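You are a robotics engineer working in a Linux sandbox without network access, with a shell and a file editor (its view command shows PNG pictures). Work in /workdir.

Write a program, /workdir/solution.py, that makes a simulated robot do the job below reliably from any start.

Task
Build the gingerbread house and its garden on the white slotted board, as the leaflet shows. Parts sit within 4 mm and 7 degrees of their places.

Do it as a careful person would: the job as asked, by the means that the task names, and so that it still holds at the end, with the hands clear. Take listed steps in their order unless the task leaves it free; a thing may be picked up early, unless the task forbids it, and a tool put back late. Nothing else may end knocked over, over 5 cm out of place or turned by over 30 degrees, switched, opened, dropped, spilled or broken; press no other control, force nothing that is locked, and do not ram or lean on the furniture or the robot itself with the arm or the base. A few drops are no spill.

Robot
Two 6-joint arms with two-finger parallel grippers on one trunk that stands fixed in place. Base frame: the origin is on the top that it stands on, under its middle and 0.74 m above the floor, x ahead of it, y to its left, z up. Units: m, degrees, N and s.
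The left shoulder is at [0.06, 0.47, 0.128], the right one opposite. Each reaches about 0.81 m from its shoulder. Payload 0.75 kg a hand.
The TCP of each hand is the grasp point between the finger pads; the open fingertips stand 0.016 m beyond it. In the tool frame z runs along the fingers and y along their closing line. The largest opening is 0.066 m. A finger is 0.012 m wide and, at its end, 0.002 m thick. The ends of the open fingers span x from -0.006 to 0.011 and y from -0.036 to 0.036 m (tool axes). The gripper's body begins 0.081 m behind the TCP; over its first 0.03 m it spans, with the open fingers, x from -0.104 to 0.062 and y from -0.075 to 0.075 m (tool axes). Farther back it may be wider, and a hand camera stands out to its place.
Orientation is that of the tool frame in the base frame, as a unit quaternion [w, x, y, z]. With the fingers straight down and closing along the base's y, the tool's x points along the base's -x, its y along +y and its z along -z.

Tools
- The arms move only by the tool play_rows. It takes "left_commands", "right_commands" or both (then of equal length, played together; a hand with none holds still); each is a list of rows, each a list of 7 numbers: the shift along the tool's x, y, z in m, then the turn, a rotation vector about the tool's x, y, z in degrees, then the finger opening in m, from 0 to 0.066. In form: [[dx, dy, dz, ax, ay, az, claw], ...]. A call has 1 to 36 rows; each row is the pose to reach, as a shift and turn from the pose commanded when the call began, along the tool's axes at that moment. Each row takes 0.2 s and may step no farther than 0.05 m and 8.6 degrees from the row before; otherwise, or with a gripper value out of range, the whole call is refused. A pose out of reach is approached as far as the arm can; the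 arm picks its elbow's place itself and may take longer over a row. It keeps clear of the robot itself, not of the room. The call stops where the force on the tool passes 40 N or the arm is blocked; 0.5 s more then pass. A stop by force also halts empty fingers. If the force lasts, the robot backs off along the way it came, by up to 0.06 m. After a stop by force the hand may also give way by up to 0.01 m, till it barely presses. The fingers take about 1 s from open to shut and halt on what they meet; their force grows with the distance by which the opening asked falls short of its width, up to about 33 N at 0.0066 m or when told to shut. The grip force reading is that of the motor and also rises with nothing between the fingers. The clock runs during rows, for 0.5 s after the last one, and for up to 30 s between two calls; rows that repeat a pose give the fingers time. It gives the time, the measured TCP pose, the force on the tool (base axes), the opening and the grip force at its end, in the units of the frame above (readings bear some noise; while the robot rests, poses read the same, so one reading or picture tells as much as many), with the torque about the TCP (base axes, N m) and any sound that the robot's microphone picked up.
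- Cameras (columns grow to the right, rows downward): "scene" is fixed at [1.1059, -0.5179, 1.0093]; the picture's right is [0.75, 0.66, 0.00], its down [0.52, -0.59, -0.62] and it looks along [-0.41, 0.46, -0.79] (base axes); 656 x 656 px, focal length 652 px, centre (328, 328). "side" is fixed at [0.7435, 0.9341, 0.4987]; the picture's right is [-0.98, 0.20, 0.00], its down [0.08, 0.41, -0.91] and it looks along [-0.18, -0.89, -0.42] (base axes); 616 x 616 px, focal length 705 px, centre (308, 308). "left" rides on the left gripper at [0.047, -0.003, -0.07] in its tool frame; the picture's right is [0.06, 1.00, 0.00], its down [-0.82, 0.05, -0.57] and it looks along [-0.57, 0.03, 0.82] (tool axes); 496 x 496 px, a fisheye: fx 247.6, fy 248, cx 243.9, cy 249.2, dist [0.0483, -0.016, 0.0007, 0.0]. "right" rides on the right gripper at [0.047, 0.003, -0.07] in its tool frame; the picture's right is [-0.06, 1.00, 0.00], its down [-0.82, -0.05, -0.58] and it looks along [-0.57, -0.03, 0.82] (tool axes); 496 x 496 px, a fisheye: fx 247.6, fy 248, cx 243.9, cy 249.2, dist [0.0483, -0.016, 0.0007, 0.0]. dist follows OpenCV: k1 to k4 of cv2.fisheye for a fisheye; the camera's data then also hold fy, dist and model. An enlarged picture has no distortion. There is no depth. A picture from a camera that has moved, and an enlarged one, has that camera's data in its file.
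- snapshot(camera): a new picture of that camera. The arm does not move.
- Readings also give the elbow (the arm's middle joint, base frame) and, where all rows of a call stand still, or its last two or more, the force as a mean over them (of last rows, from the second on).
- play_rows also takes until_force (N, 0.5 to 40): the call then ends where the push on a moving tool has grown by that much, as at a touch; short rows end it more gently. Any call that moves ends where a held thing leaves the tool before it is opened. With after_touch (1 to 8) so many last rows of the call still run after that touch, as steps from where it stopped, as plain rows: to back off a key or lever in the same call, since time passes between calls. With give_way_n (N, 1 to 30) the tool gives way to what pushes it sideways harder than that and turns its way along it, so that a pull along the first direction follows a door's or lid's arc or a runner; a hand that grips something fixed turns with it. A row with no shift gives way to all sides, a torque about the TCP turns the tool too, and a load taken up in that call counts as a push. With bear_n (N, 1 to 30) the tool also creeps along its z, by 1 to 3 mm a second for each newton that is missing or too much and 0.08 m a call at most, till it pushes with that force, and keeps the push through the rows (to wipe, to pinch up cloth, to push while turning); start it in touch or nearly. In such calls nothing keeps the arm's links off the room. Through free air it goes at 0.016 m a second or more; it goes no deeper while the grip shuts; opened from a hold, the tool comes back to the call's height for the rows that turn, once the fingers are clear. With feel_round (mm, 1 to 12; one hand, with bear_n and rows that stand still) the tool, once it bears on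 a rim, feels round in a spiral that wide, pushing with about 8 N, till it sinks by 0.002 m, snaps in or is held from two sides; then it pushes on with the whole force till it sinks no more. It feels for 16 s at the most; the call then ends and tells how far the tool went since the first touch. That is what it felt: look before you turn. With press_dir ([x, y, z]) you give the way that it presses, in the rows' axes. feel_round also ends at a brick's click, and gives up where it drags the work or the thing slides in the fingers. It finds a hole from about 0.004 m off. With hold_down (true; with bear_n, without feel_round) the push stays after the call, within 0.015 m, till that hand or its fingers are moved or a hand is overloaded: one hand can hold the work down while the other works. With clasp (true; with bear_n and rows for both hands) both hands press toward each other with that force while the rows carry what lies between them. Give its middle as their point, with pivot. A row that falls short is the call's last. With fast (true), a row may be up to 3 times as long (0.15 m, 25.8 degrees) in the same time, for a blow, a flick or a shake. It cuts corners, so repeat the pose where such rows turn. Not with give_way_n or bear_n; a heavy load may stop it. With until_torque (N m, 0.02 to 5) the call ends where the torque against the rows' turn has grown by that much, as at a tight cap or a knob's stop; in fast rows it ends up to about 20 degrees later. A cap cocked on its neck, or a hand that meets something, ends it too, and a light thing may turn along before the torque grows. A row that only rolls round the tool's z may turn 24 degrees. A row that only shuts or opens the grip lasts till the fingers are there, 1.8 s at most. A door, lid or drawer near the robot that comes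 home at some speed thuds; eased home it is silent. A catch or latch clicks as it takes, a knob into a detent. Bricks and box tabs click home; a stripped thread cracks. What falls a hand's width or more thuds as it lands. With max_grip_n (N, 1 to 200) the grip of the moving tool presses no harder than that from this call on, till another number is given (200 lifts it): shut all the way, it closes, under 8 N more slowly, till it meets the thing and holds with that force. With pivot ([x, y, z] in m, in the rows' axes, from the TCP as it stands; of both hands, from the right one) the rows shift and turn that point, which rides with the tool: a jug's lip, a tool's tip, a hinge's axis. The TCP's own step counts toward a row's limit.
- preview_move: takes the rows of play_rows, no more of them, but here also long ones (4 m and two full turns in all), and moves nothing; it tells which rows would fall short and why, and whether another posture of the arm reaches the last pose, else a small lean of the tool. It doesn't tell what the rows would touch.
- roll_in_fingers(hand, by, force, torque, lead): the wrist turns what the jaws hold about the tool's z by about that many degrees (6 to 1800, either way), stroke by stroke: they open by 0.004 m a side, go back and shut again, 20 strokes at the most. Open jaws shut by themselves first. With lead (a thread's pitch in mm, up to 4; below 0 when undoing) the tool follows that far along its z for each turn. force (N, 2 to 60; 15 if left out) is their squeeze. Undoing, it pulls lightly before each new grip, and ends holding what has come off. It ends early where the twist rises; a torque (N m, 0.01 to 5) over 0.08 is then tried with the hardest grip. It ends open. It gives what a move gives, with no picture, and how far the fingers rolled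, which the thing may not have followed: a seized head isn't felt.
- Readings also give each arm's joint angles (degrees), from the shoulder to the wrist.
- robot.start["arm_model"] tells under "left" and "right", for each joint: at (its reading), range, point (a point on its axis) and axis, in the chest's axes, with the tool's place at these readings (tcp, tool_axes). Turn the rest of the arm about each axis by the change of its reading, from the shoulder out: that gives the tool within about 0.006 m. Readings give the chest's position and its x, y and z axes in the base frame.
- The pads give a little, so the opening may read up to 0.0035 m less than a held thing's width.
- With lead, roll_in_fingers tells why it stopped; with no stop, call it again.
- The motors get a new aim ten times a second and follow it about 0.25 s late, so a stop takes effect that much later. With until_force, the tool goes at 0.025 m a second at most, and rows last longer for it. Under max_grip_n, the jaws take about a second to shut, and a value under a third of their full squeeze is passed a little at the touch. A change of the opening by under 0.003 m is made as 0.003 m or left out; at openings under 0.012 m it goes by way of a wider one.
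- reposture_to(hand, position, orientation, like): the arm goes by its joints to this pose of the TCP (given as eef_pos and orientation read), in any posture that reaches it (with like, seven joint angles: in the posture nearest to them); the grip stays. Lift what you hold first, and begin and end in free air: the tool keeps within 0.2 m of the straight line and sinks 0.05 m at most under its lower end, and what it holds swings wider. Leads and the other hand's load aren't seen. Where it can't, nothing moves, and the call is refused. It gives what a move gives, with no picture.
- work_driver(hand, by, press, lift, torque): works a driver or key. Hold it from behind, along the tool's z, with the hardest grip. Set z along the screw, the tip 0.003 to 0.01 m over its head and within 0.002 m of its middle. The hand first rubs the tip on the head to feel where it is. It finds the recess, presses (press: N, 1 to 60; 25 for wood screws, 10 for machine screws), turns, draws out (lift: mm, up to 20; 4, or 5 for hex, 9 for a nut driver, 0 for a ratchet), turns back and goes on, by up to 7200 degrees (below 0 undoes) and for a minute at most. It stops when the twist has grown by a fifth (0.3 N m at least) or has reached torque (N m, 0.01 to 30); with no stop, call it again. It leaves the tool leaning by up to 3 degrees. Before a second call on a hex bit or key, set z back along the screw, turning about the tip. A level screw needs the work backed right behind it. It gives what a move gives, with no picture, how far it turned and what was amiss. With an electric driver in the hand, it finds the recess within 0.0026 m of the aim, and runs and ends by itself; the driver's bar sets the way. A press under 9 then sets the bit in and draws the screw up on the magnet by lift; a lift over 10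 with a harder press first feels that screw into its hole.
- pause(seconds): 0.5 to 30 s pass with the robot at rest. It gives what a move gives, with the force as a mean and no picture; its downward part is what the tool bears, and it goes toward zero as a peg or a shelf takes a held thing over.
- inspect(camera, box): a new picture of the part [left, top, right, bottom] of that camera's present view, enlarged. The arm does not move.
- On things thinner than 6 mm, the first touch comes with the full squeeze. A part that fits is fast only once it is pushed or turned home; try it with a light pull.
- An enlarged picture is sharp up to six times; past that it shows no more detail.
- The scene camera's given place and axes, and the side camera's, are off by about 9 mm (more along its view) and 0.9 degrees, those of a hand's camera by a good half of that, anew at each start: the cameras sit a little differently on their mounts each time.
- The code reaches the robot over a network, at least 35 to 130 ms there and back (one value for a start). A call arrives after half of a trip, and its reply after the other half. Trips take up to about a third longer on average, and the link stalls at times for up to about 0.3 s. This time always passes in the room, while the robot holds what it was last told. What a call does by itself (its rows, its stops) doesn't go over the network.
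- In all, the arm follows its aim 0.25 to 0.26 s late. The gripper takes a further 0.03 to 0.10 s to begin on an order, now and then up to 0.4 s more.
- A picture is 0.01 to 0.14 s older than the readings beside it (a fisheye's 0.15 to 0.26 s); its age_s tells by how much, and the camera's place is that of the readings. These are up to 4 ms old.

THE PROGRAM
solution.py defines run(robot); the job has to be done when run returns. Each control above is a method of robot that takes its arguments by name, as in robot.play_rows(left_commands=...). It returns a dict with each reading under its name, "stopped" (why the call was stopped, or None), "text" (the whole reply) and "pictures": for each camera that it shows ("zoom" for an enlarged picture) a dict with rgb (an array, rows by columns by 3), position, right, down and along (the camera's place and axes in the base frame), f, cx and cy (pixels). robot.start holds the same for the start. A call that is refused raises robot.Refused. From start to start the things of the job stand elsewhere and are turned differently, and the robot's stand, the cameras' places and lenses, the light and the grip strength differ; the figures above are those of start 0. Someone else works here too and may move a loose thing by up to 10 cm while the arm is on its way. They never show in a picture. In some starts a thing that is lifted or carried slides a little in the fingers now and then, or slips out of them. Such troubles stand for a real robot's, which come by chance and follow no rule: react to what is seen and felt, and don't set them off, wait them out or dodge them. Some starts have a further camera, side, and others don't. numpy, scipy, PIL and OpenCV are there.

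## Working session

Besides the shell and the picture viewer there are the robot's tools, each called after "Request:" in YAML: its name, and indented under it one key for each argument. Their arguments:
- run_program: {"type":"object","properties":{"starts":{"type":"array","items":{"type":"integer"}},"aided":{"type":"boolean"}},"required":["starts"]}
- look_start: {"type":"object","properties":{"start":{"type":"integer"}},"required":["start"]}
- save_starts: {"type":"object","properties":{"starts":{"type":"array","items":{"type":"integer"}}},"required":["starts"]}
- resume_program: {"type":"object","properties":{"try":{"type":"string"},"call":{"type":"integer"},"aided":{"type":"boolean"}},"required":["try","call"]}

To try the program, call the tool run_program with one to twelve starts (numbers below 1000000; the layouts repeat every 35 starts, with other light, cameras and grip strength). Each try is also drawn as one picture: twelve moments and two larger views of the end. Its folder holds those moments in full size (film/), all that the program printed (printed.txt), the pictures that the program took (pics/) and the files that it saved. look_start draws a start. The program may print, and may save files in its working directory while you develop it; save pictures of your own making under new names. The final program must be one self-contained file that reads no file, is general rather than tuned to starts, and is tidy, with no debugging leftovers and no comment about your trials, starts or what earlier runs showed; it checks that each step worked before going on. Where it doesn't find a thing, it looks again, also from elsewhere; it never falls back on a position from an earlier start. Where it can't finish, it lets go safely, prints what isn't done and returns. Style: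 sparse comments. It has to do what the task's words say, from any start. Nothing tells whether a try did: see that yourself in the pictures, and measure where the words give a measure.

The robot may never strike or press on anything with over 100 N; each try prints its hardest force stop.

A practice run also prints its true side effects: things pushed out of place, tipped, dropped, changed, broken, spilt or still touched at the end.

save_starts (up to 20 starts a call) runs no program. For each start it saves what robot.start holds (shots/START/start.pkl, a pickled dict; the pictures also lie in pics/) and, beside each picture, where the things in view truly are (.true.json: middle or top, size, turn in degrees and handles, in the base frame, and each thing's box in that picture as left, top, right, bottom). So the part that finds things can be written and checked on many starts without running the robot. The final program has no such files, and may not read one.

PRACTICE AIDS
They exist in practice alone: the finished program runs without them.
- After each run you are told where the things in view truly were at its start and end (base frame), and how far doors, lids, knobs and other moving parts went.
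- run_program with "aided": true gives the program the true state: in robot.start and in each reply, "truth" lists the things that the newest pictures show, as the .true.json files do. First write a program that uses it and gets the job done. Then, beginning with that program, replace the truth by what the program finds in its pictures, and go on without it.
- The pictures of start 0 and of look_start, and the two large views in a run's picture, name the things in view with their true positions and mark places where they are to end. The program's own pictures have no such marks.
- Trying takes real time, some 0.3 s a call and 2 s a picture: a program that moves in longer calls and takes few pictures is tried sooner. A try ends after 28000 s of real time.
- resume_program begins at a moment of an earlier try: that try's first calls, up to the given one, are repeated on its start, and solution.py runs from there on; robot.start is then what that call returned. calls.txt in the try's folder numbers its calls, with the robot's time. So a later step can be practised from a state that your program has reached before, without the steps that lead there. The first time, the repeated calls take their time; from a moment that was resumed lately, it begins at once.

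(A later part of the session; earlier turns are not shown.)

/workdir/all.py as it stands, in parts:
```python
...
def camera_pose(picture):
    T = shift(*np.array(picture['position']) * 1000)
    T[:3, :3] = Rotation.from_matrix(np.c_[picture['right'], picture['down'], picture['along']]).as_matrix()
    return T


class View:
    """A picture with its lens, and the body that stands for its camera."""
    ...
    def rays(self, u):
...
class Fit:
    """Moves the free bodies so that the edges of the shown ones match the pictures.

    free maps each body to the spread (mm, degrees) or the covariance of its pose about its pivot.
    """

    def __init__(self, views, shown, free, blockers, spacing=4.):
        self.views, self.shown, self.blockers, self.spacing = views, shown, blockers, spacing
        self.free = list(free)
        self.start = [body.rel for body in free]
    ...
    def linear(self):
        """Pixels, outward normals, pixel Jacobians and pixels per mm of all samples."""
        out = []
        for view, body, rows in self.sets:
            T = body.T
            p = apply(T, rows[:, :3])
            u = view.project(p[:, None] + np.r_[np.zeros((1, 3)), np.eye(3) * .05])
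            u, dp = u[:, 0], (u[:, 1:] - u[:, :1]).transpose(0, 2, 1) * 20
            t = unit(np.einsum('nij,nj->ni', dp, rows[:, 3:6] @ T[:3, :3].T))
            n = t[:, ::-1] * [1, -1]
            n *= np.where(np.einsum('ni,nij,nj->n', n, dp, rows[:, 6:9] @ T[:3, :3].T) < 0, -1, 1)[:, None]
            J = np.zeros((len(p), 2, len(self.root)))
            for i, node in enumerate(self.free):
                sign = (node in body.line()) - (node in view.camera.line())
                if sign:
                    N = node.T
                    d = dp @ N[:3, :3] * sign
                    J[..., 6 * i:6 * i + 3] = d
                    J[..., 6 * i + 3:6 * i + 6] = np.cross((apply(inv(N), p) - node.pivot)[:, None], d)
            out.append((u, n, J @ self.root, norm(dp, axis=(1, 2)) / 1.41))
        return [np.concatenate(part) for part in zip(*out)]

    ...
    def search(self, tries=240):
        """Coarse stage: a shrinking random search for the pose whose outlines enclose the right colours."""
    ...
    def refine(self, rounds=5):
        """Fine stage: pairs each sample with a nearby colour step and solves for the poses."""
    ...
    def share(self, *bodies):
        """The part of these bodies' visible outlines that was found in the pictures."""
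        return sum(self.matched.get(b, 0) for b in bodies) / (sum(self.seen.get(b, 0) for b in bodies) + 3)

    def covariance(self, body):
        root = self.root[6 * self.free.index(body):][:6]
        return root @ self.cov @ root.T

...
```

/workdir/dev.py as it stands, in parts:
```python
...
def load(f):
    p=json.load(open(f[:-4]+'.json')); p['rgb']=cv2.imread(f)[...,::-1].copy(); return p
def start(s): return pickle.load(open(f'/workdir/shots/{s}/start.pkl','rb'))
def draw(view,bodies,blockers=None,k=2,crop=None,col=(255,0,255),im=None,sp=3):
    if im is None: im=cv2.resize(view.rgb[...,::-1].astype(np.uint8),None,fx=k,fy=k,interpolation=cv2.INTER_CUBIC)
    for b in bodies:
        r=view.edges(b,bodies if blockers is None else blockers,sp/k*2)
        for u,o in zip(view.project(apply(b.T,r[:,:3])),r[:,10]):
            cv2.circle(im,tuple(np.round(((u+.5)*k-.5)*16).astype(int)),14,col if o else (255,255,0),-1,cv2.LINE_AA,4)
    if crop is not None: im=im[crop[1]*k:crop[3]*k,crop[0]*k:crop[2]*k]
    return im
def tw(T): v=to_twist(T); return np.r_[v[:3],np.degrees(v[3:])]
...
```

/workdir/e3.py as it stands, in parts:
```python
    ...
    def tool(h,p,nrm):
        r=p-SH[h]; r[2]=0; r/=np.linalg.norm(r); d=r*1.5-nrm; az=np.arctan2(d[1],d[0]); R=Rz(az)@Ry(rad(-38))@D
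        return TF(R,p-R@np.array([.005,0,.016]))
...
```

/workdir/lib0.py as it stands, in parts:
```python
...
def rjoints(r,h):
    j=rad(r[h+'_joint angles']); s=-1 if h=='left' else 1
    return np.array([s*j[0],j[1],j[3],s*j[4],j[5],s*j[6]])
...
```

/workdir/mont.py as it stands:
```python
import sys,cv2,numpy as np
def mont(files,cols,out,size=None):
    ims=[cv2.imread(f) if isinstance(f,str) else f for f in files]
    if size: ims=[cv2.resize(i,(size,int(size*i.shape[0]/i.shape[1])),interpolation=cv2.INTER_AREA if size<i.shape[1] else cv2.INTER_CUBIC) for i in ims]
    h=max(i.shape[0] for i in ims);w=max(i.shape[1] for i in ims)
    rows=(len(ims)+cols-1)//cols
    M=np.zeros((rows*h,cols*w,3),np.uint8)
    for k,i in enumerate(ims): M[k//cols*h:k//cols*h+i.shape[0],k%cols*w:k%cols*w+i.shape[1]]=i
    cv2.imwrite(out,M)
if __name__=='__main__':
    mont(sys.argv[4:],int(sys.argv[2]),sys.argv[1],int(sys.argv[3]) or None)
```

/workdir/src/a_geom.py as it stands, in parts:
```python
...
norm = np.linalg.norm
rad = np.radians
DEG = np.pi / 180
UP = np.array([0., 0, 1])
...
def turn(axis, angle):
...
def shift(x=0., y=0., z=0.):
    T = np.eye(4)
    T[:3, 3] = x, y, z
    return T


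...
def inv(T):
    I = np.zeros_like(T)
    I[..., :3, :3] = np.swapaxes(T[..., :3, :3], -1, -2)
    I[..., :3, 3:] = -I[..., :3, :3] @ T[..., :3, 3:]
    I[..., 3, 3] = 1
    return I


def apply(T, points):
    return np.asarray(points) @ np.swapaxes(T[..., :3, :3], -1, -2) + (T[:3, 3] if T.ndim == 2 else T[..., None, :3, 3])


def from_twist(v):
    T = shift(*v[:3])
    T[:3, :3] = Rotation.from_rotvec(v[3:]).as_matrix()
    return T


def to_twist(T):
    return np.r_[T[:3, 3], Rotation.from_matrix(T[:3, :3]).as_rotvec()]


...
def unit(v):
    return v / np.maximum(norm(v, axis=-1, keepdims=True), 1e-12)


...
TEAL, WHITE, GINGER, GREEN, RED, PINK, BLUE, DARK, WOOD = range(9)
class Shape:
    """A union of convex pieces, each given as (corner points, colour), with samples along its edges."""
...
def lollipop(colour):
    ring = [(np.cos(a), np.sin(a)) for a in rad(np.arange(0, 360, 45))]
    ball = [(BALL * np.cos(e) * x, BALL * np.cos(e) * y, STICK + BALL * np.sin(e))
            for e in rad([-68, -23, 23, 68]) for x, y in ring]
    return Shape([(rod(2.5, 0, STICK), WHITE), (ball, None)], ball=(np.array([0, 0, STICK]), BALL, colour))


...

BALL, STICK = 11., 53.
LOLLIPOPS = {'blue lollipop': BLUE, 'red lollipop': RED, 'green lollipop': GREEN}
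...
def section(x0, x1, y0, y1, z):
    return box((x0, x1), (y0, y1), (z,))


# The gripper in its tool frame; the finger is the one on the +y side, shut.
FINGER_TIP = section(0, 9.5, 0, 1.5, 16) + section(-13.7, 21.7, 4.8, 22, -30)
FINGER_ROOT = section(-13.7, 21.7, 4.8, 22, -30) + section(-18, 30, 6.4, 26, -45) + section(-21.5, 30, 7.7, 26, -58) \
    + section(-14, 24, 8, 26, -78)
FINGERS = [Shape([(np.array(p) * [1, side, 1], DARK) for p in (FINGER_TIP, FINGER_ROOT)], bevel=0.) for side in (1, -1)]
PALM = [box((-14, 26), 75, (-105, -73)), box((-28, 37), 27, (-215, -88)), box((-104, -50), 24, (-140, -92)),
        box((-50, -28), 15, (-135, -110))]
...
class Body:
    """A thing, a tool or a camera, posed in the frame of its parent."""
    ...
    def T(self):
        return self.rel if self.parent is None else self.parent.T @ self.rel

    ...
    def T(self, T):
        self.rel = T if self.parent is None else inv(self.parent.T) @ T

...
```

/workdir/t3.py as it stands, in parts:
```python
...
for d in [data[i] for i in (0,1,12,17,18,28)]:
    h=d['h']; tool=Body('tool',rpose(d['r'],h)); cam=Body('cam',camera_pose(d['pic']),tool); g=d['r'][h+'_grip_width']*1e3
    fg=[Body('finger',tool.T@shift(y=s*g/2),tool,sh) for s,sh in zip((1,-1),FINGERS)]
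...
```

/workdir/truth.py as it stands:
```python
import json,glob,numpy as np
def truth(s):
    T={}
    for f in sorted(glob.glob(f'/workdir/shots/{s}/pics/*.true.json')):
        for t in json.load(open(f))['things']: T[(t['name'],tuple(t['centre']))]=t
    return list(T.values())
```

View /workdir/v/a.png

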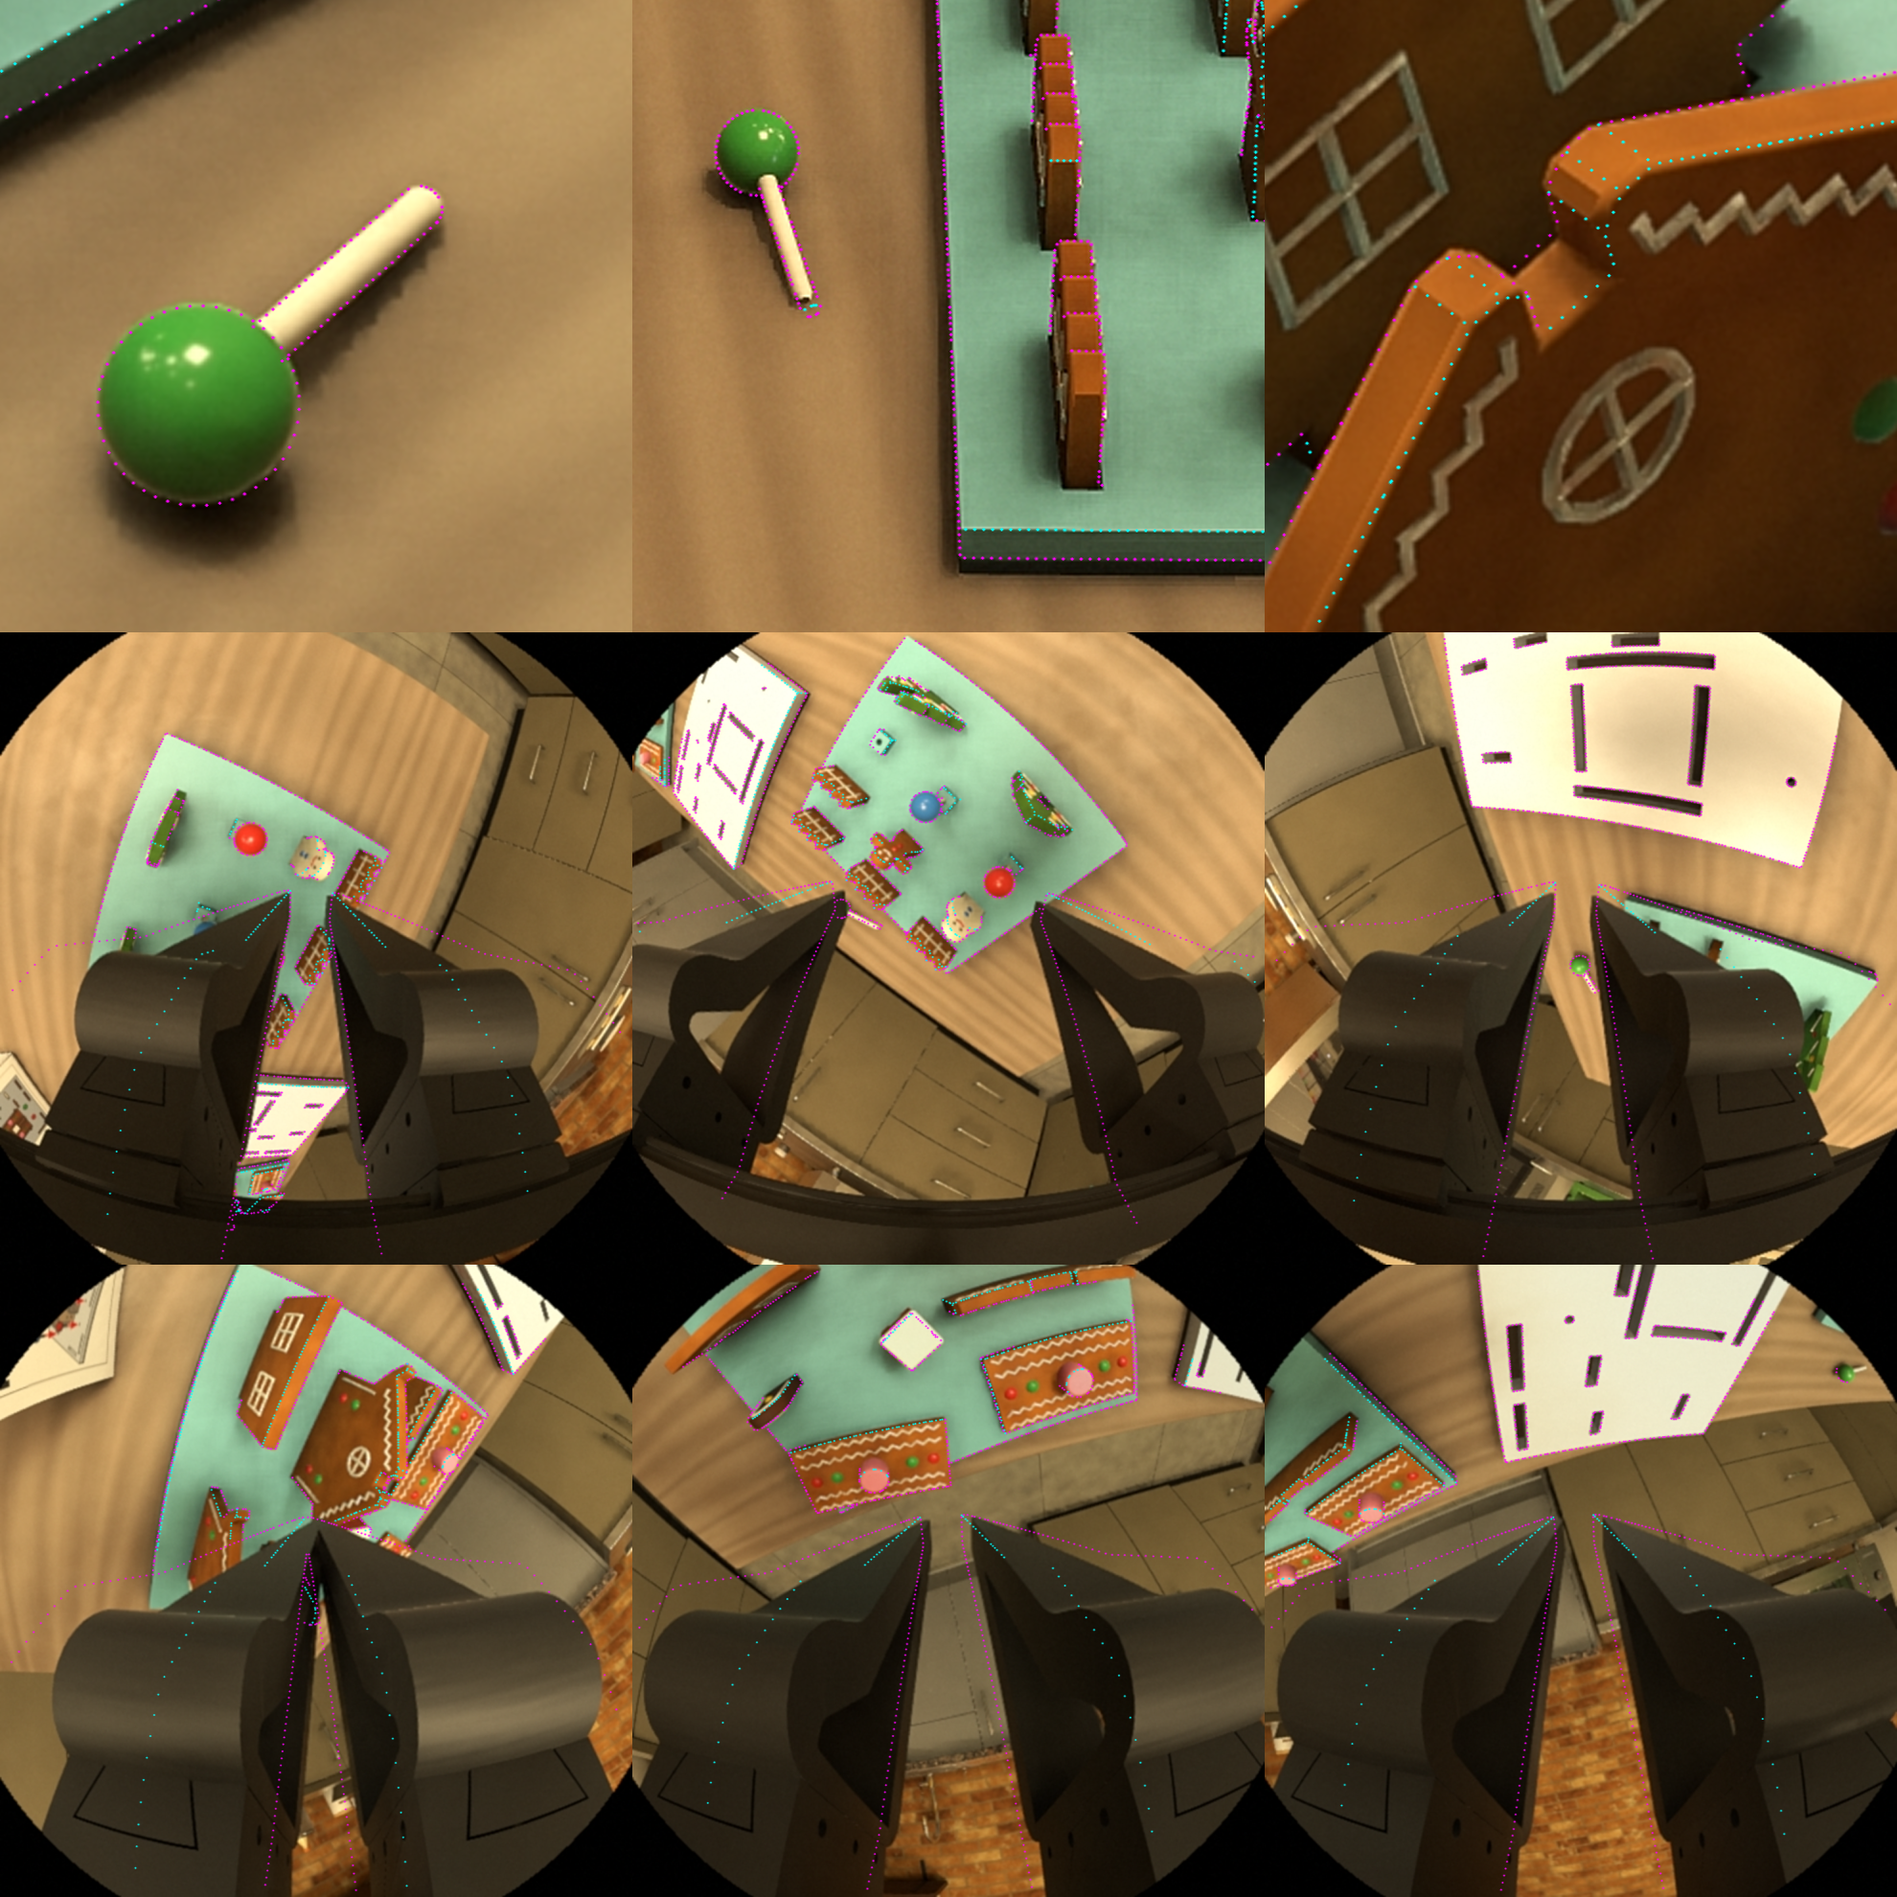

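```bash
cd /workdir && sed -i 's/BALL, STICK = 11., 53./BALL, STICK = 10.9, 51./; s/(rod(2.5, 0, STICK), WHITE)/(rod(1.7, 0, 1) + rod(2.75, 2, STICK), WHITE)/' src/a_geom.py && cat >> dev.py <<'E'
def rpose(r,h):
    q=r[h+'_orientation']; T=shift(*np.array(r[h+'_eef_pos'])*1e3); T[:3,:3]=Rotation.from_quat([*q[1:],q[0]]).as_matrix(); return T
E
cat > t4.py <<'E'
from dev import *
from scipy.optimize import least_squares
from scipy.sparse import lil_matrix
pics=[]
for s in (0,3,7,10):
    tr,data=pickle.load(open(f'runs/011_start{s}/data.pkl','rb'))
    for d in data[::2]: pics.append(((s,d['h']),d['pic'],inv(rpose(d['r'],d['h']))@camera_pose(d['pic']),d['r'][d['h']+'_grip_width']*1e3))
for s in range(40):
    r=start(s)
    for h in('left','right'): pics.append(((s,h),r['pictures'][h],inv(rpose(r,h))@camera_pose(r['pictures'][h]),r[h+'_grip_width']*1e3))
keys=sorted({p[0] for p in pics}); M={k:np.mean([p[2] for p in pics if p[0]==k],0) for k in keys}
for k in M: M[k][:3,:3]=Rotation.from_matrix(M[k][:3,:3]).as_matrix()
print(np.std([tw(M[k]) for k in keys if k[1]=='left'],0))
V=[View(p[1],None) for p in pics]
P=np.array([0,9.5,0,1.5,16,-13,21,4.8,16,4.8]); P0=P.copy(); X={k:np.zeros(6) for k in keys}
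def verts(P): 
    x0,x1,y0,y1,z,a,b,c,d,e=P
    return np.array([(x0,y0,z),(x1,y0,z),(x1,y1,z),(x0,y1,z),(a,c,-28),(b,e,-28),(b,d,-28),(a,d,-28)])
L=[(0,4),(1,5),(2,6),(0,1),(1,2)]
for it in range(3):
    W=verts(P); pts=[]; ims=[]
    for j,((k,p,_,g),v) in enumerate(zip(pics,V)):
        cam=Body('c',M[k]@from_twist(X[k])); v.camera=cam
        sh=[Shape([(W*[1,s,1],DARK)],bevel=0.) for s in(1,-1)]
        fg=[Body('f',shift(y=s*g/2),None,q) for s,q in zip((1,-1),sh)]
        F=Fit([v],fg,{cam:[2,2,2,.4,.4,.4] if it==0 else [.3]*3+[.1]*3},fg); F=(F.search() if it==0 else F).refine()
        u,n,r,hit=F.residual; i=0
        if it==2 and j in (0,3,9,20,70,71): ims.append(draw(v,fg,k=3,crop=(138,170,358,390)))
        for _,b,rows in F.sets:
            s=1 if b is fg[0] else -1; q=rows[:,:3]*[1,s,1]
            d=np.array([norm(np.cross(q-W[a],unit(W[c]-W[a])),axis=1) for a,c in L]); sl=slice(i,i+len(rows)); i+=len(rows)
            ok=(d.min(0)<.1)&(np.abs(r[sl])<3)&(rows[:,10]>0)&(q[:,2]>-24)
            ray=v.rays(u[sl]+n[sl]*r[sl,None])@cam.T[:3,:3]
            pts+=[(keys.index(k),s,g,l,*y) for l,y in zip(d.argmin(0)[ok],ray[ok])]
        if it==0: X[k]=to_twist(inv(M[k])@cam.T)
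    pts=np.array(pts)[::2]; ki=pts[:,0].astype(int); li=np.array(L)[pts[:,3].astype(int)]
    def f(x):
        W=verts(x[:10]); C=np.array([M[k]@from_twist(x[10+6*i:16+6*i]) for i,k in enumerate(keys)])[ki]
        S=np.c_[np.ones(len(pts)),pts[:,1],np.ones(len(pts))]; o=np.c_[0*ki,pts[:,1]*pts[:,2]/2,0*ki]
        N=unit(np.cross(W[li[:,0]]*S+o-C[:,:3,3],W[li[:,1]]*S+o-C[:,:3,3]))
        e=np.einsum('ni,nij,nj->n',N,C[:,:3,:3],pts[:,4:])*248/.5
        return np.r_[np.sign(e)*np.sqrt(np.log1p(e*e))*.4,(x[:10]-P0)/[2,2,1,1,.3,4,4,3,5,3],(x[10:].reshape(-1,6)/[2,2,3,.3*DEG,.3*DEG,.3*DEG]).ravel()]
    n=10+6*len(keys); sp=lil_matrix((len(pts)+n,n)); sp[:len(pts),:10]=1
    for j in range(6): sp[np.arange(len(pts)),10+6*ki+j]=1
    for j in range(n): sp[len(pts)+j,j]=1
    o=least_squares(f,np.r_[P,np.ravel([X[k] for k in keys])],jac_sparsity=sp,x_scale='jac',max_nfev=25)
    P=o.x[:10]; X=dict(zip(keys,o.x[10:].reshape(-1,6))); A=o.x[10:].reshape(-1,6)*[1,1,1,57,57,57]
    print(P,np.median(np.abs(o.fun[:len(pts)]))/.4*.5,A.mean(0),A.std(0))
pickle.dump({k:M[k]@from_twist(X[k]) for k in keys},open('handeye.pkl','wb'))
print([(k,X[k][:3].round(1)) for k in keys if k[0] in(0,3,7,10)])
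mont(ims,3,'v/a.png',600)
E
time python3 t4.py
```

```text
[0.88 0.86 0.13 0.07 0.08 0.07]
[ -1.19   8.45   0.07   1.77  15.48 -16.76  17.42   4.37  20.33   4.8 ] 0.17309199003995696 [-0.04 -0.22  0.43  0.01  0.    0.01] [2.62 2.38 2.98 0.11 0.1  0.17]
[ -1.21   8.53   0.07   1.75  15.48 -16.8   17.31   4.34  20.65   4.8 ] 0.13865074434977173 [-0.05 -0.22  0.43  0.01  0.01  0.01] [2.63 2.41 3.05 0.12 0.1  0.19]
[ -1.21   8.53   0.07   1.76  15.49 -16.79  17.31   4.34  20.66   4.8 ] 0.1381410452591309 [-0.05 -0.22  0.42  0.01  0.01  0.01] [2.63 2.4  3.08 0.13 0.1  0.19]
[((0, 'left'), array([ 1.5, -2.5,  2.3])), ((0, 'right'), array([-2.4, -0. ,  2.2])), ((3, 'left'), array([-4.3,  3.7, -3.7])), ((3, 'right'), array([1.1, 1.8, 0.3])), ((7, 'left'), array([-4.4, -3.2, -0.8])), ((7, 'right'), array([ 2.6, -1.3,  5.8])), ((10, 'left'), array([-6.1, -1. ,  5.5])), ((10, 'right'), array([-1.2,  0.3,  4.6]))]
real	0m25.687s
user	0m21.649s
sys	0m3.854s
```

View /workdir/v/a.png

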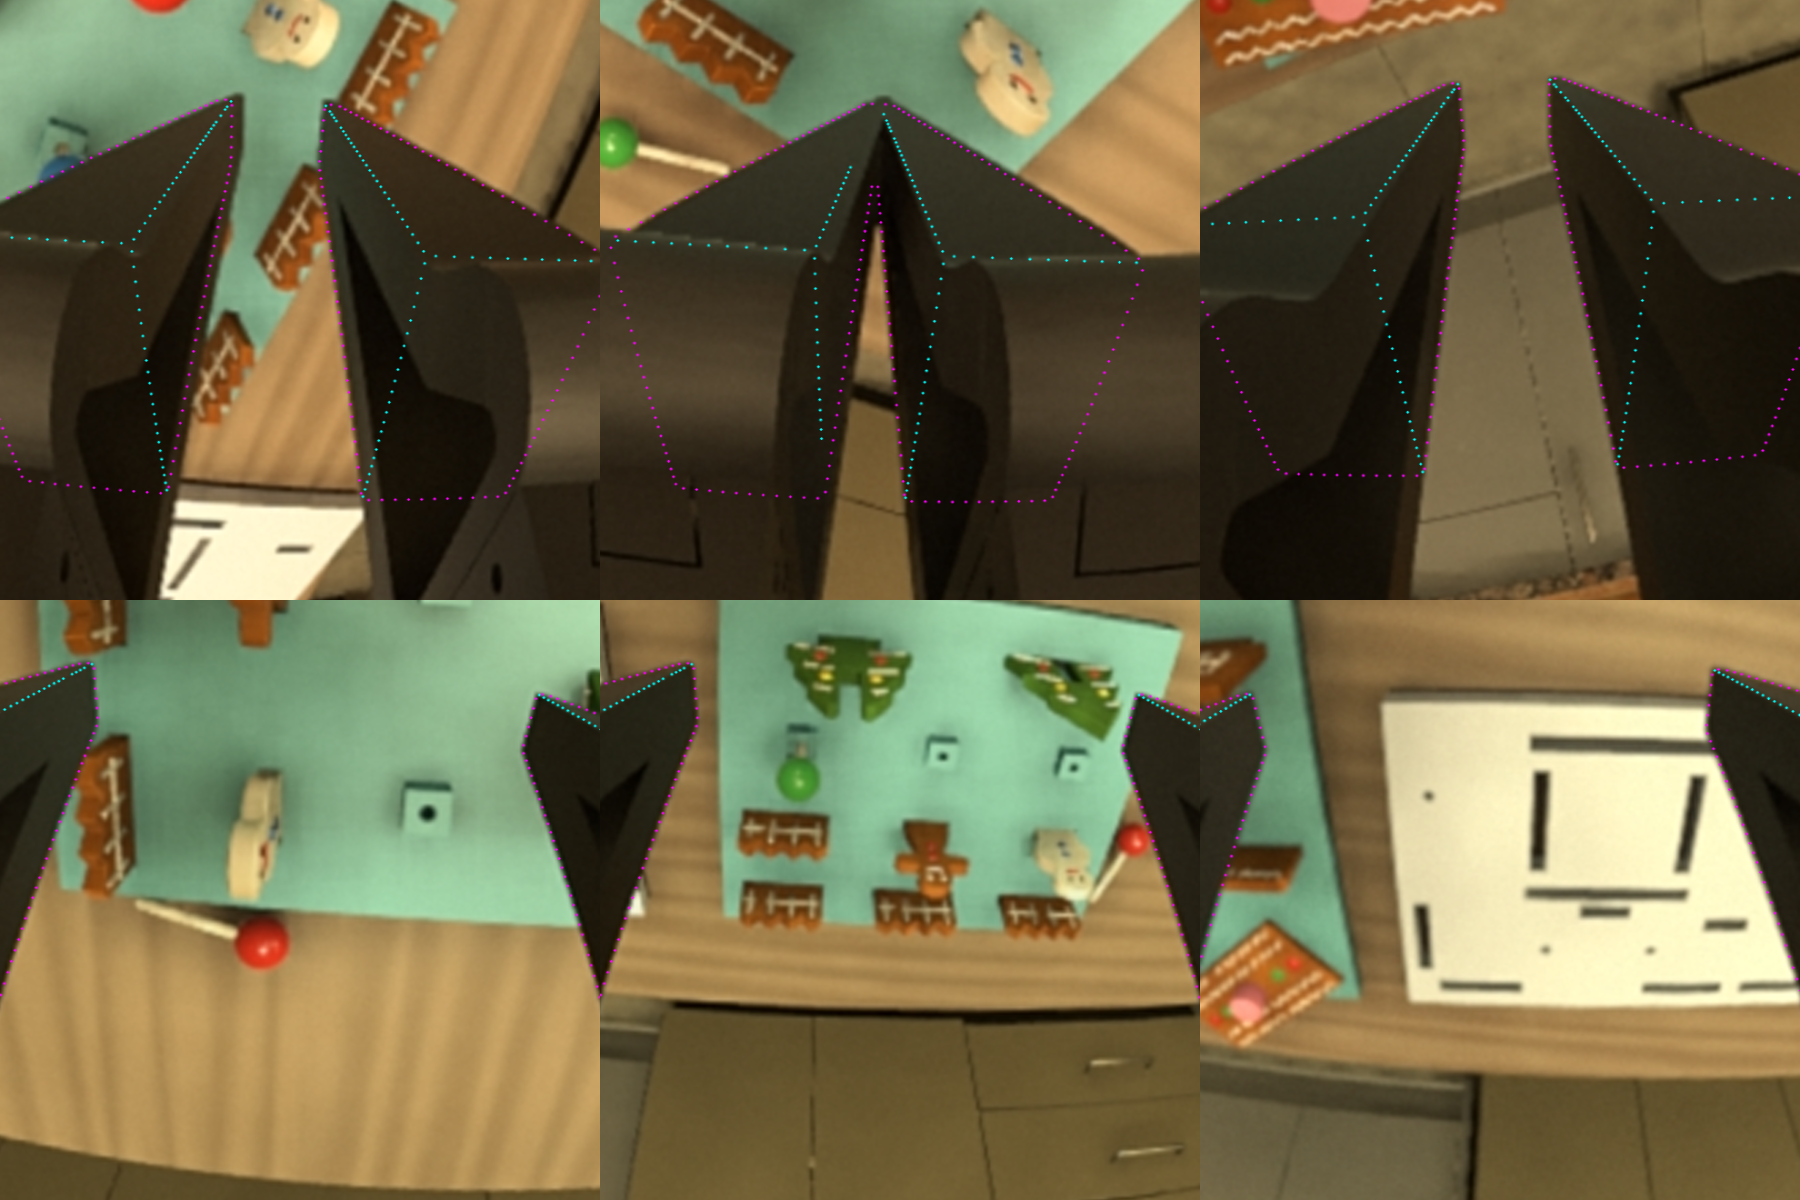

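```bash
cd /workdir && python3 - <<'E'
s=open('src/a_geom.py').read()
i=s.index('FINGER_TIP =');j=s.index('FINGERS =')
s=s[:i]+'''KNUCKLE = section(-16.8, 17.3, 4.5, 20.6, -28)
FINGER_TIP = section(-1.2, 8.5, .1, 1.8, 15.5) + KNUCKLE
FINGER_ROOT = KNUCKLE + section(-21, 29, 6.2, 26, -44) + section(-24, 29, 7.7, 26, -58) + section(-16, 24, 8, 26, -78)
'''+s[j:]
open('src/a_geom.py','w').write(s)
E
cat > t5.py <<'E'
from dev import *
HE=pickle.load(open('handeye.pkl','rb')); out=[]
for s in (0,3,7,10):
    B=[Body(k,T) for k,T in pickle.load(open(f'world{s}.pkl','rb'))]; S=[b for b in B if 'lolli' not in b.kind]
    tr,data=pickle.load(open(f'runs/011_start{s}/data.pkl','rb'))
    for d in data:
        h=d['h']; tool=Body('tool',rpose(d['r'],h)); cam=Body('cam',tool.T@HE[s,h],tool); g=d['r'][h+'_grip_width']*1e3
        fg=[Body('finger',tool.T@shift(y=k*g/2),tool,sh) for k,sh in zip((1,-1),FINGERS)]+[Body('palm',tool.T,tool,Shape([(p,DARK) for p in PALM]))]
        v=View(d['pic'],cam); T0=tool.T
        F=Fit([v],S,{tool:[8,8,8,3,3,3]},B+fg).search().refine()
        out.append(dict(s=s,h=h,q=d['q'],q0=d['q0'],r=d['r'],T=tool.T,cov=F.covariance(tool),share=F.share(*S),n=sum(F.seen.values()),cam=camera_pose(d['pic'])))
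pickle.dump(out,open('armdata.pkl','wb'))
print(np.array([o['share'] for o in out])); print(np.array([o['n'] for o in out]))
E
python3 t5.py; cat > t6.py <<'E'
from dev import *
import lib0
from scipy.optimize import least_squares
O=[o for o in pickle.load(open('armdata.pkl','rb'))]
def fk(h,q,p=(305.94,11.31,300,199.7)):
    return shift(60,470 if h=='left' else -470,128)@turn(2,q[0])@turn(1,q[1]+rad(p[1]))@shift(z=p[0])@turn(1,q[2]-rad(p[1]))@shift(z=p[2])@turn(2,q[3])@turn(1,q[4])@turn(2,q[5])@shift(z=p[3])
for o in O: o['qr']=lib0.rjoints(o['r'],o['h']); o['R']=rpose(o['r'],o['h'])
f=lambda p:np.ravel([tw(inv(o['R'])@fk(o['h'],o['qr'],p))*[1,1,1,3,3,3] for o in O])
r=least_squares(f,[305.94,11.31,300,199.7]); print(r.x.round(3),r.fun.reshape(-1,6).mean(0),r.fun.reshape(-1,6).std(0)); P=r.x
def feats(h,q):
    T=fk(h,q); ax=[];pt=[];M=shift(60,470 if h=='left' else -470,128)
    for j,(a,pre) in enumerate(((2,np.eye(4)),(1,np.eye(4)),(1,shift(60,0,300)),(2,shift(z=300)),(1,np.eye(4)),(2,np.eye(4)))):
        M=M@pre; ax.append(M[:3,a]); pt.append(M[:3,3]); M=M@turn(a,q[j])
    ax=np.array(ax);pt=np.array(pt)
    tq=lambda p,n:np.array([ax[j]@np.cross(p-pt[j],-UP)/1e3*(j<n) for j in range(6)])
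    return tq(pt[2],2),tq(pt[3],3),tq(apply(T,[-10,0,-110]),6),ax,pt
F=np.array([feats(o['h'],o['qr'])[:3] for o in O]); E=np.degrees([o['qr']-o['q'] for o in O]); Sg=np.tanh(np.degrees([o['q']-o['q0'] for o in O])/1.)
for j in range(6):
  print('joint',j)
  for key in sorted({(o['s'],o['h']) for o in O}):
    i=[k for k,o in enumerate(O) if (o['s'],o['h'])==key]; G=F[i,2,j]*.7+F[i,1,j]*.4+F[i,0,j]*.6
    A=np.c_[np.ones(len(i)),Sg[i,j],G]; c=np.linalg.lstsq(A,E[i,j],rcond=None)[0]; print('  ',key,c,(A@c-E[i,j]).std().round(2),end=';')
  print()
# true vs reading
for key in sorted({(o['s'],o['h']) for o in O}):
    Q=[(o,F[k],Sg[k]) for k,o in enumerate(O) if (o['s'],o['h'])==key and o['share']>.7 and o['n']>80]
    def f(x,pri=True):
        R=[]
        for o,ft,sg in Q:
            G=ft[2]*.7+ft[1]*.4+ft[0]*.6
            R.append(tw(inv(o['T'])@fk(o['h'],o['qr']+rad(x[:6]+x[6:12]*G+x[12:18]*sg),P)@from_twist(np.r_[x[18:21],rad(x[21:24])]))*[1,1,1,3,3,3])
        return np.r_[np.ravel(R),x/np.r_[[2]*6,[3]*6,[.3]*6,1,1,1,.2,.2,.2]*.5]
    r=least_squares(f,np.zeros(24)); print(key,len(Q),r.x[:6],r.x[6:12],r.x[12:18],r.x[18:21],'res',r.fun[:-24].reshape(-1,6).std(0)/[1,1,1,3,3,3])
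E
python3 t6.py
```

```text
[0.83 0.92 0.88 0.92 0.85 0.87 0.92 0.93 0.91 0.93 0.87 0.85 0.99 0.94 0.9  0.94 0.89 0.89 0.84 0.88 0.91 0.87 0.87 0.83 0.79 0.87 0.78 0.9  0.93 0.89 0.96 0.8  0.88 0.91 0.9  0.93 0.75 0.87 0.9
 0.91 0.89 0.82 0.9  0.84 0.87 0.97 0.74 0.89 0.79 0.78 0.86 0.91 0.8  0.81 0.83 0.82 0.8  0.78 0.8  0.86 0.84 0.87 0.82 0.93 0.88 0.76 0.74 0.88 0.9  0.79 0.79 0.85 0.86 0.86 0.8  0.83 0.75 0.82
 0.95 0.85 0.9  0.76 0.82 0.81 0.8  0.83 0.72 0.78 0.72 0.73 0.85 0.76 0.94 0.81 0.81 0.9  0.75 0.86 0.79 0.82 0.79 0.82 0.86 0.78 0.85 0.83 0.85 0.74 0.81 0.74 0.95 0.87 0.81 0.78 0.77 0.88 0.78
 0.75 0.82 0.78 0.77 0.82 0.84 0.85 0.93 0.78 0.79 0.86]
[500 695 372 517 263 492 501 539 558 568 846 807 456 655 395 631 716 437 387 492 528 416 417 333 584 542 415 790 470 758 622 398 744 508 545 556 443 388 537 548 465 827 571 466 621 506 729 646 507
 643 538 562 668 774 723 580 682 695 500 535 805 605 729 660 570 483 311 747 633 711 765 505 449 387 362 717 381 796 634 635 538 424 863 822 653 539 259 747 808 317 823 700 625 610 667 614 625 746
 355 704 255 371 746 524 624 318 479 508 628 637 579 620 844 576 306 678 552 669 555 410 786 585 805 829 490 821 786 648]
[305.85  11.22 300.06 199.72] [ 0.06 -0.02 -0.    0.01  0.11 -0.02] [0.28 0.27 0.27 0.2  0.18 0.22]
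joint 0
   (0, 'left') [-0.02 -0.26  0.  ] 0.12;   (0, 'right') [-0.   -0.21  0.  ] 0.09;   (3, 'left') [ 0.01 -0.18  0.  ] 0.13;   (3, 'right') [ 0.03 -0.27  0.  ] 0.09;   (7, 'left') [-0.02 -0.29  0.  ] 0.16;   (7, 'right') [ 0.03 -0.18  0.  ] 0.11;   (10, 'left') [ 0.   -0.22  0.  ] 0.11;   (10, 'right') [ 0.03 -0.26  0.  ] 0.14;
joint 1
   (0, 'left') [ 0.03 -0.58  1.7 ] 0.19;   (0, 'right') [ 0.25 -0.6   1.4 ] 0.18;   (3, 'left') [-0.17 -0.63  2.23] 0.12;   (3, 'right') [ 0.18 -0.45  1.53] 0.2;   (7, 'left') [ 0.08 -0.53  1.69] 0.15;   (7, 'right') [-0.37 -0.64  2.55] 0.26;   (10, 'left') [ 0.21 -0.62  1.46] 0.2;   (10, 'right') [ 0.07 -0.61  1.8 ] 0.17;
joint 2
   (0, 'left') [ 3.76 -0.45 -9.66] 0.25;   (0, 'right') [-0.43 -0.39  2.73] 0.26;   (3, 'left') [ 3.38 -0.43 -8.55] 0.2;   (3, 'right') [ 3.3  -0.27 -8.2 ] 0.2;   (7, 'left') [ 1.1  -0.38 -1.71] 0.15;   (7, 'right') [-0.2  -0.37  1.8 ] 0.42;   (10, 'left') [-0.08 -0.39  1.7 ] 0.3;   (10, 'right') [-4.68 -0.43 14.65] 0.14;
joint 3
   (0, 'left') [-0.02 -0.17  3.92] 0.12;   (0, 'right') [ 0.   -0.04 13.96] 0.17;   (3, 'left') [ 0.05 -0.11 10.9 ] 0.12;   (3, 'right') [-0.08 -0.09  9.45] 0.15;   (7, 'left') [ 0.07 -0.17  7.7 ] 0.21;   (7, 'right') [-0.07 -0.13  7.38] 0.1;   (10, 'left') [-0.   -0.11  6.04] 0.19;   (10, 'right') [ 0.02 -0.19  6.93] 0.17;
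joint 4
   (0, 'left') [-0.12  0.01 17.06] 0.18;   (0, 'right') [ 0.02 -0.03  5.28] 0.14;   (3, 'left') [-0.04 -0.06  7.44] 0.18;   (3, 'right') [-0.15 -0.02 10.75] 0.16;   (7, 'left') [ 0.   -0.14  5.7 ] 0.15;   (7, 'right') [-0.   -0.18  5.82] 0.31;   (10, 'left') [ 0.04 -0.07  4.4 ] 0.18;   (10, 'right') [ 0.16 -0.05  3.09] 0.17;
joint 5
   (0, 'left') [  0.06  -0.39 -16.56] 0.2;   (0, 'right') [-0.03 -0.36 43.59] 0.14;   (3, 'left') [ 0.03 -0.28 -7.41] 0.2;   (3, 'right') [-0.02 -0.44 10.95] 0.18;   (7, 'left') [-0.06 -0.26 -8.24] 0.24;   (7, 'right') [-0.01 -0.37 -0.13] 0.1;   (10, 'left') [ 0.11 -0.33 17.07] 0.24;   (10, 'right') [-0.05 -0.3  16.17] 0.22;
(0, 'left') 16 [ 0.93 -0.81  0.51 -2.38 -0.54  4.51] [-0.    0.53 -0.13  5.72 -1.19 -0.26] [ 0.03 -0.01 -0.01  0.02 -0.02  0.04] [  5.14  -1.03 -13.13] res [0.89 0.53 0.34 0.1  0.17 0.15]
(0, 'right') 16 [ 1.7   0.05  0.47 -4.22  0.43  2.64] [ 0.    0.74 -2.85 -1.33 -2.8   0.42] [-0.   -0.01  0.   -0.07 -0.04 -0.01] [-0.52  0.19  0.13] res [0.97 0.64 0.67 0.17 0.29 0.1 ]
(3, 'left') 16 [-1.05  0.87  0.19  3.02  0.31 -3.03] [ 0.   -0.53 -1.86 -1.96  0.1   0.46] [-0.03  0.02  0.05  0.06 -0.   -0.01] [-0.5   0.42 -0.33] res [0.85 0.72 0.76 0.19 0.15 0.11]
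(3, 'right') 16 [-0.97  1.87 -2.77  1.2   2.95 -6.12] [ 0.   -1.25  2.98 -6.78  0.93  1.27] [-0.04  0.04  0.07  0.07  0.    0.04] [-0.14  0.24  0.55] res [1.17 0.98 0.58 0.26 0.3  0.23]
(7, 'left') 16 [ 0.67  1.65 -2.3  -0.85  2.07 -0.05] [ 0.   -1.15  2.81 -7.29 -0.48  1.25] [-0.05 -0.02 -0.02 -0.07 -0.05 -0.01] [-0.19  0.21  0.71] res [0.84 0.86 0.77 0.28 0.19 0.17]
(7, 'right') 16 [-0.47  0.02 -0.66  1.09  0.27  0.02] [ 0.   -0.21  1.69  0.48 -0.78  0.22] [ 0.   -0.   -0.   -0.07  0.02 -0.02] [-0.26  0.09  1.11] res [0.56 0.69 0.49 0.2  0.2  0.09]
(10, 'left') 16 [ 0.17 -0.87  0.21 -0.96 -0.51  2.38] [-0.    0.71  0.45  3.34 -0.01 -0.31] [ 0.09  0.02 -0.05  0.04 -0.03  0.02] [-0.23  0.47  0.85] res [0.68 0.67 0.22 0.2  0.23 0.13]
(10, 'right') 16 [ 0.55 -1.86  1.74 -0.4  -2.17  2.32] [-0.    1.28 -0.96  0.17 -1.29 -0.37] [ 0.02 -0.03 -0.05 -0.1   0.04  0.06] [0.07 0.59 0.65] res [0.82 0.77 0.67 0.23 0.21 0.12]
```

```bash
cd /workdir && cat > t7.py <<'E'
exec(open('t6.py').read().split("for j in range(6):\n  print('joint'")[0])
def model(h,q,x,ft,sg):
    G=ft[2]*.7+ft[1]*.4+ft[0]*.6
    dq=x[:6]+x[6:12]*G+x[12:18]*sg+x[30:36]*np.sin(q)+x[36:42]*np.cos(q)+x[42:48]*np.sin(2*q)+x[48:54]*np.cos(2*q)+x[54:60]*np.tanh(G/.004)
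    return shift(*x[24:27])@fk(h,q+rad(dq),P+[x[27],0,x[28],0])@from_twist(np.r_[x[18:21],rad(x[21:24])])
base=np.r_[[3]*6,np.zeros(54)]
def S(**k):
    s=base.copy()
    for n,v in k.items(): s[dict(g=slice(6,12),sg=slice(12,18),tp=slice(18,21),tr=slice(21,24),b=slice(24,27),l=slice(27,29),h1=slice(30,42),h2=slice(42,54),bl=slice(54,60))[n]]=v
    return s
for name,s in dict(a=S(tp=5,tr=.3),b=S(tp=.5,tr=.3,b=8),c=S(tp=5,tr=.3,g=3),d=S(tp=5,tr=.3,h1=1),e=S(tp=5,tr=.3,h2=.5),f=S(tp=5,tr=.3,bl=.3),g=S(tp=5,tr=.3,b=5,l=3),h=S(tp=5,tr=.3,h1=1,g=3,bl=.3)).items():
  i=np.flatnonzero(s); row=[]
  for key in sorted({(o['s'],o['h']) for o in O}):
    Q=[(o,F[k],Sg[k]) for k,o in enumerate(O) if (o['s'],o['h'])==key]
    def f(y):
        x=np.zeros(60); x[i]=y*s[i]
        return np.r_[np.ravel([tw(inv(o['T'])@model(o['h'],o['qr'],x,ft,sg))*[1,1,1,3,3,3] for o,ft,sg in Q]),y*.5]
    r=least_squares(f,np.zeros(len(i)),max_nfev=4); e=r.fun[:-len(i)].reshape(-1,6); row.append((e[:,:3].std(),e[:,3:].std()/3))
    if name in 'ab' and key[0] in(0,7) or name=='f': print('   ',key,r.x*s[i])
  print(name,np.array(row).T[0],np.array(row).T[1])
E
time python3 t7.py
```

```text
[305.85  11.22 300.06 199.72] [ 0.06 -0.02 -0.    0.01  0.11 -0.02] [0.28 0.27 0.27 0.2  0.18 0.22]
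    (0, 'left') [  0.98  -0.27   0.56  -2.44  -0.85   4.54   5.32  -1.26 -15.64   0.14   0.02   0.05]
    (0, 'right') [ 1.7   0.58 -0.55 -4.21  0.39  2.64 -0.63  0.06 -0.29  0.09 -0.1   0.03]
    (7, 'left') [ 0.69  0.79 -1.21 -0.94  2.08 -0.05 -0.67  0.45  1.82  0.11 -0.26 -0.  ]
    (7, 'right') [-0.47 -0.11 -0.03  1.08  0.21  0.03 -0.25  0.01  0.91 -0.16  0.03  0.  ]
a [0.6  0.91 0.89 1.23 1.18 0.64 0.86 1.1 ] [0.12 0.2  0.16 0.33 0.22 0.16 0.18 0.17]
    (0, 'left') [ 0.39  0.41  0.7  -2.23 -1.73  3.86  2.44 -0.13 -0.7   0.11 -0.04  0.04 -6.33  5.75 19.07]
    (0, 'right') [ 1.18  0.8  -0.61 -4.24  0.24  2.23 -0.59 -0.13  0.25 -0.06 -0.12  0.02 -3.25  4.13  2.04]
    (7, 'left') [ 0.23  0.08  0.05 -0.88  1.73 -0.41 -0.22  0.01  0.14  0.08 -0.41 -0.    6.65  1.8   0.39]
    (7, 'right') [-0.29 -0.13  0.11  1.07  0.1   0.19 -0.31 -0.03  0.77 -0.13  0.02  0.    0.92 -1.34  0.48]
b [2.2  0.53 0.39 0.54 0.5  0.63 0.59 0.52] [0.19 0.12 0.09 0.19 0.15 0.15 0.18 0.12]
c [0.56 0.78 0.81 0.98 0.88 0.63 0.73 0.81] [0.12 0.21 0.15 0.26 0.22 0.16 0.19 0.19]
d [0.44 0.6  0.37 0.81 0.71 0.58 0.61 0.56] [0.11 0.2  0.15 0.27 0.23 0.16 0.19 0.2 ]
e [0.44 0.59 0.38 0.81 0.7  0.57 0.62 0.56] [0.12 0.19 0.15 0.27 0.23 0.16 0.19 0.2 ]
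    (0, 'left') [  0.98  -0.27   0.55  -2.44  -0.73   4.55   5.33  -1.19 -15.63   0.12   0.02   0.05   0.    -0.     0.01   0.03  -0.14   0.02]
    (0, 'right') [ 1.7   0.57 -0.56 -4.21  0.35  2.64 -0.66  0.04 -0.19  0.1  -0.11  0.03 -0.    0.01 -0.01  0.02  0.07  0.06]
    (3, 'left') [-1.06  0.43 -0.36  3.03  0.59 -3.06 -0.35  0.43  0.23 -0.11  0.26 -0.03 -0.    0.   -0.   -0.08 -0.32  0.06]
    (3, 'right') [-0.92  0.86 -1.56  1.1   2.8  -6.01 -0.68  0.21  2.34 -0.05  0.21 -0.06  0.    0.01 -0.02 -0.1   0.25  0.3 ]
    (7, 'left') [ 0.69  0.78 -1.21 -0.92  2.01 -0.03 -0.62  0.47  1.91  0.11 -0.25 -0.    0.    0.01 -0.01 -0.03  0.09  0.31]
    (7, 'right') [-0.47 -0.12 -0.04  1.08  0.22  0.03 -0.26  0.02  0.99 -0.17  0.03  0.   -0.   -0.   -0.    0.01  0.01  0.04]
    (10, 'left') [ 0.17 -0.31  0.32 -0.96 -0.6   2.37 -0.28  0.69  0.07  0.02 -0.1   0.02  0.   -0.    0.    0.04  0.06 -0.02]
    (10, 'right') [ 0.56 -0.9   1.25 -0.45 -2.05  2.31  0.06  0.59 -0.13 -0.09 -0.17  0.02 -0.   -0.01  0.01  0.08 -0.1  -0.06]
f [0.57 0.91 0.88 1.18 1.17 0.64 0.87 1.1 ] [0.12 0.19 0.15 0.31 0.21 0.16 0.18 0.16]
g [0.4  0.44 0.38 0.52 0.5  0.6  0.59 0.49] [0.1  0.13 0.09 0.19 0.15 0.15 0.18 0.12]
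h [0.41 0.59 0.37 0.78 0.69 0.58 0.6  0.56] [0.11 0.2  0.15 0.25 0.22 0.15 0.19 0.2 ]
real	0m19.003s
user	0m18.935s
sys	0m0.064s
```

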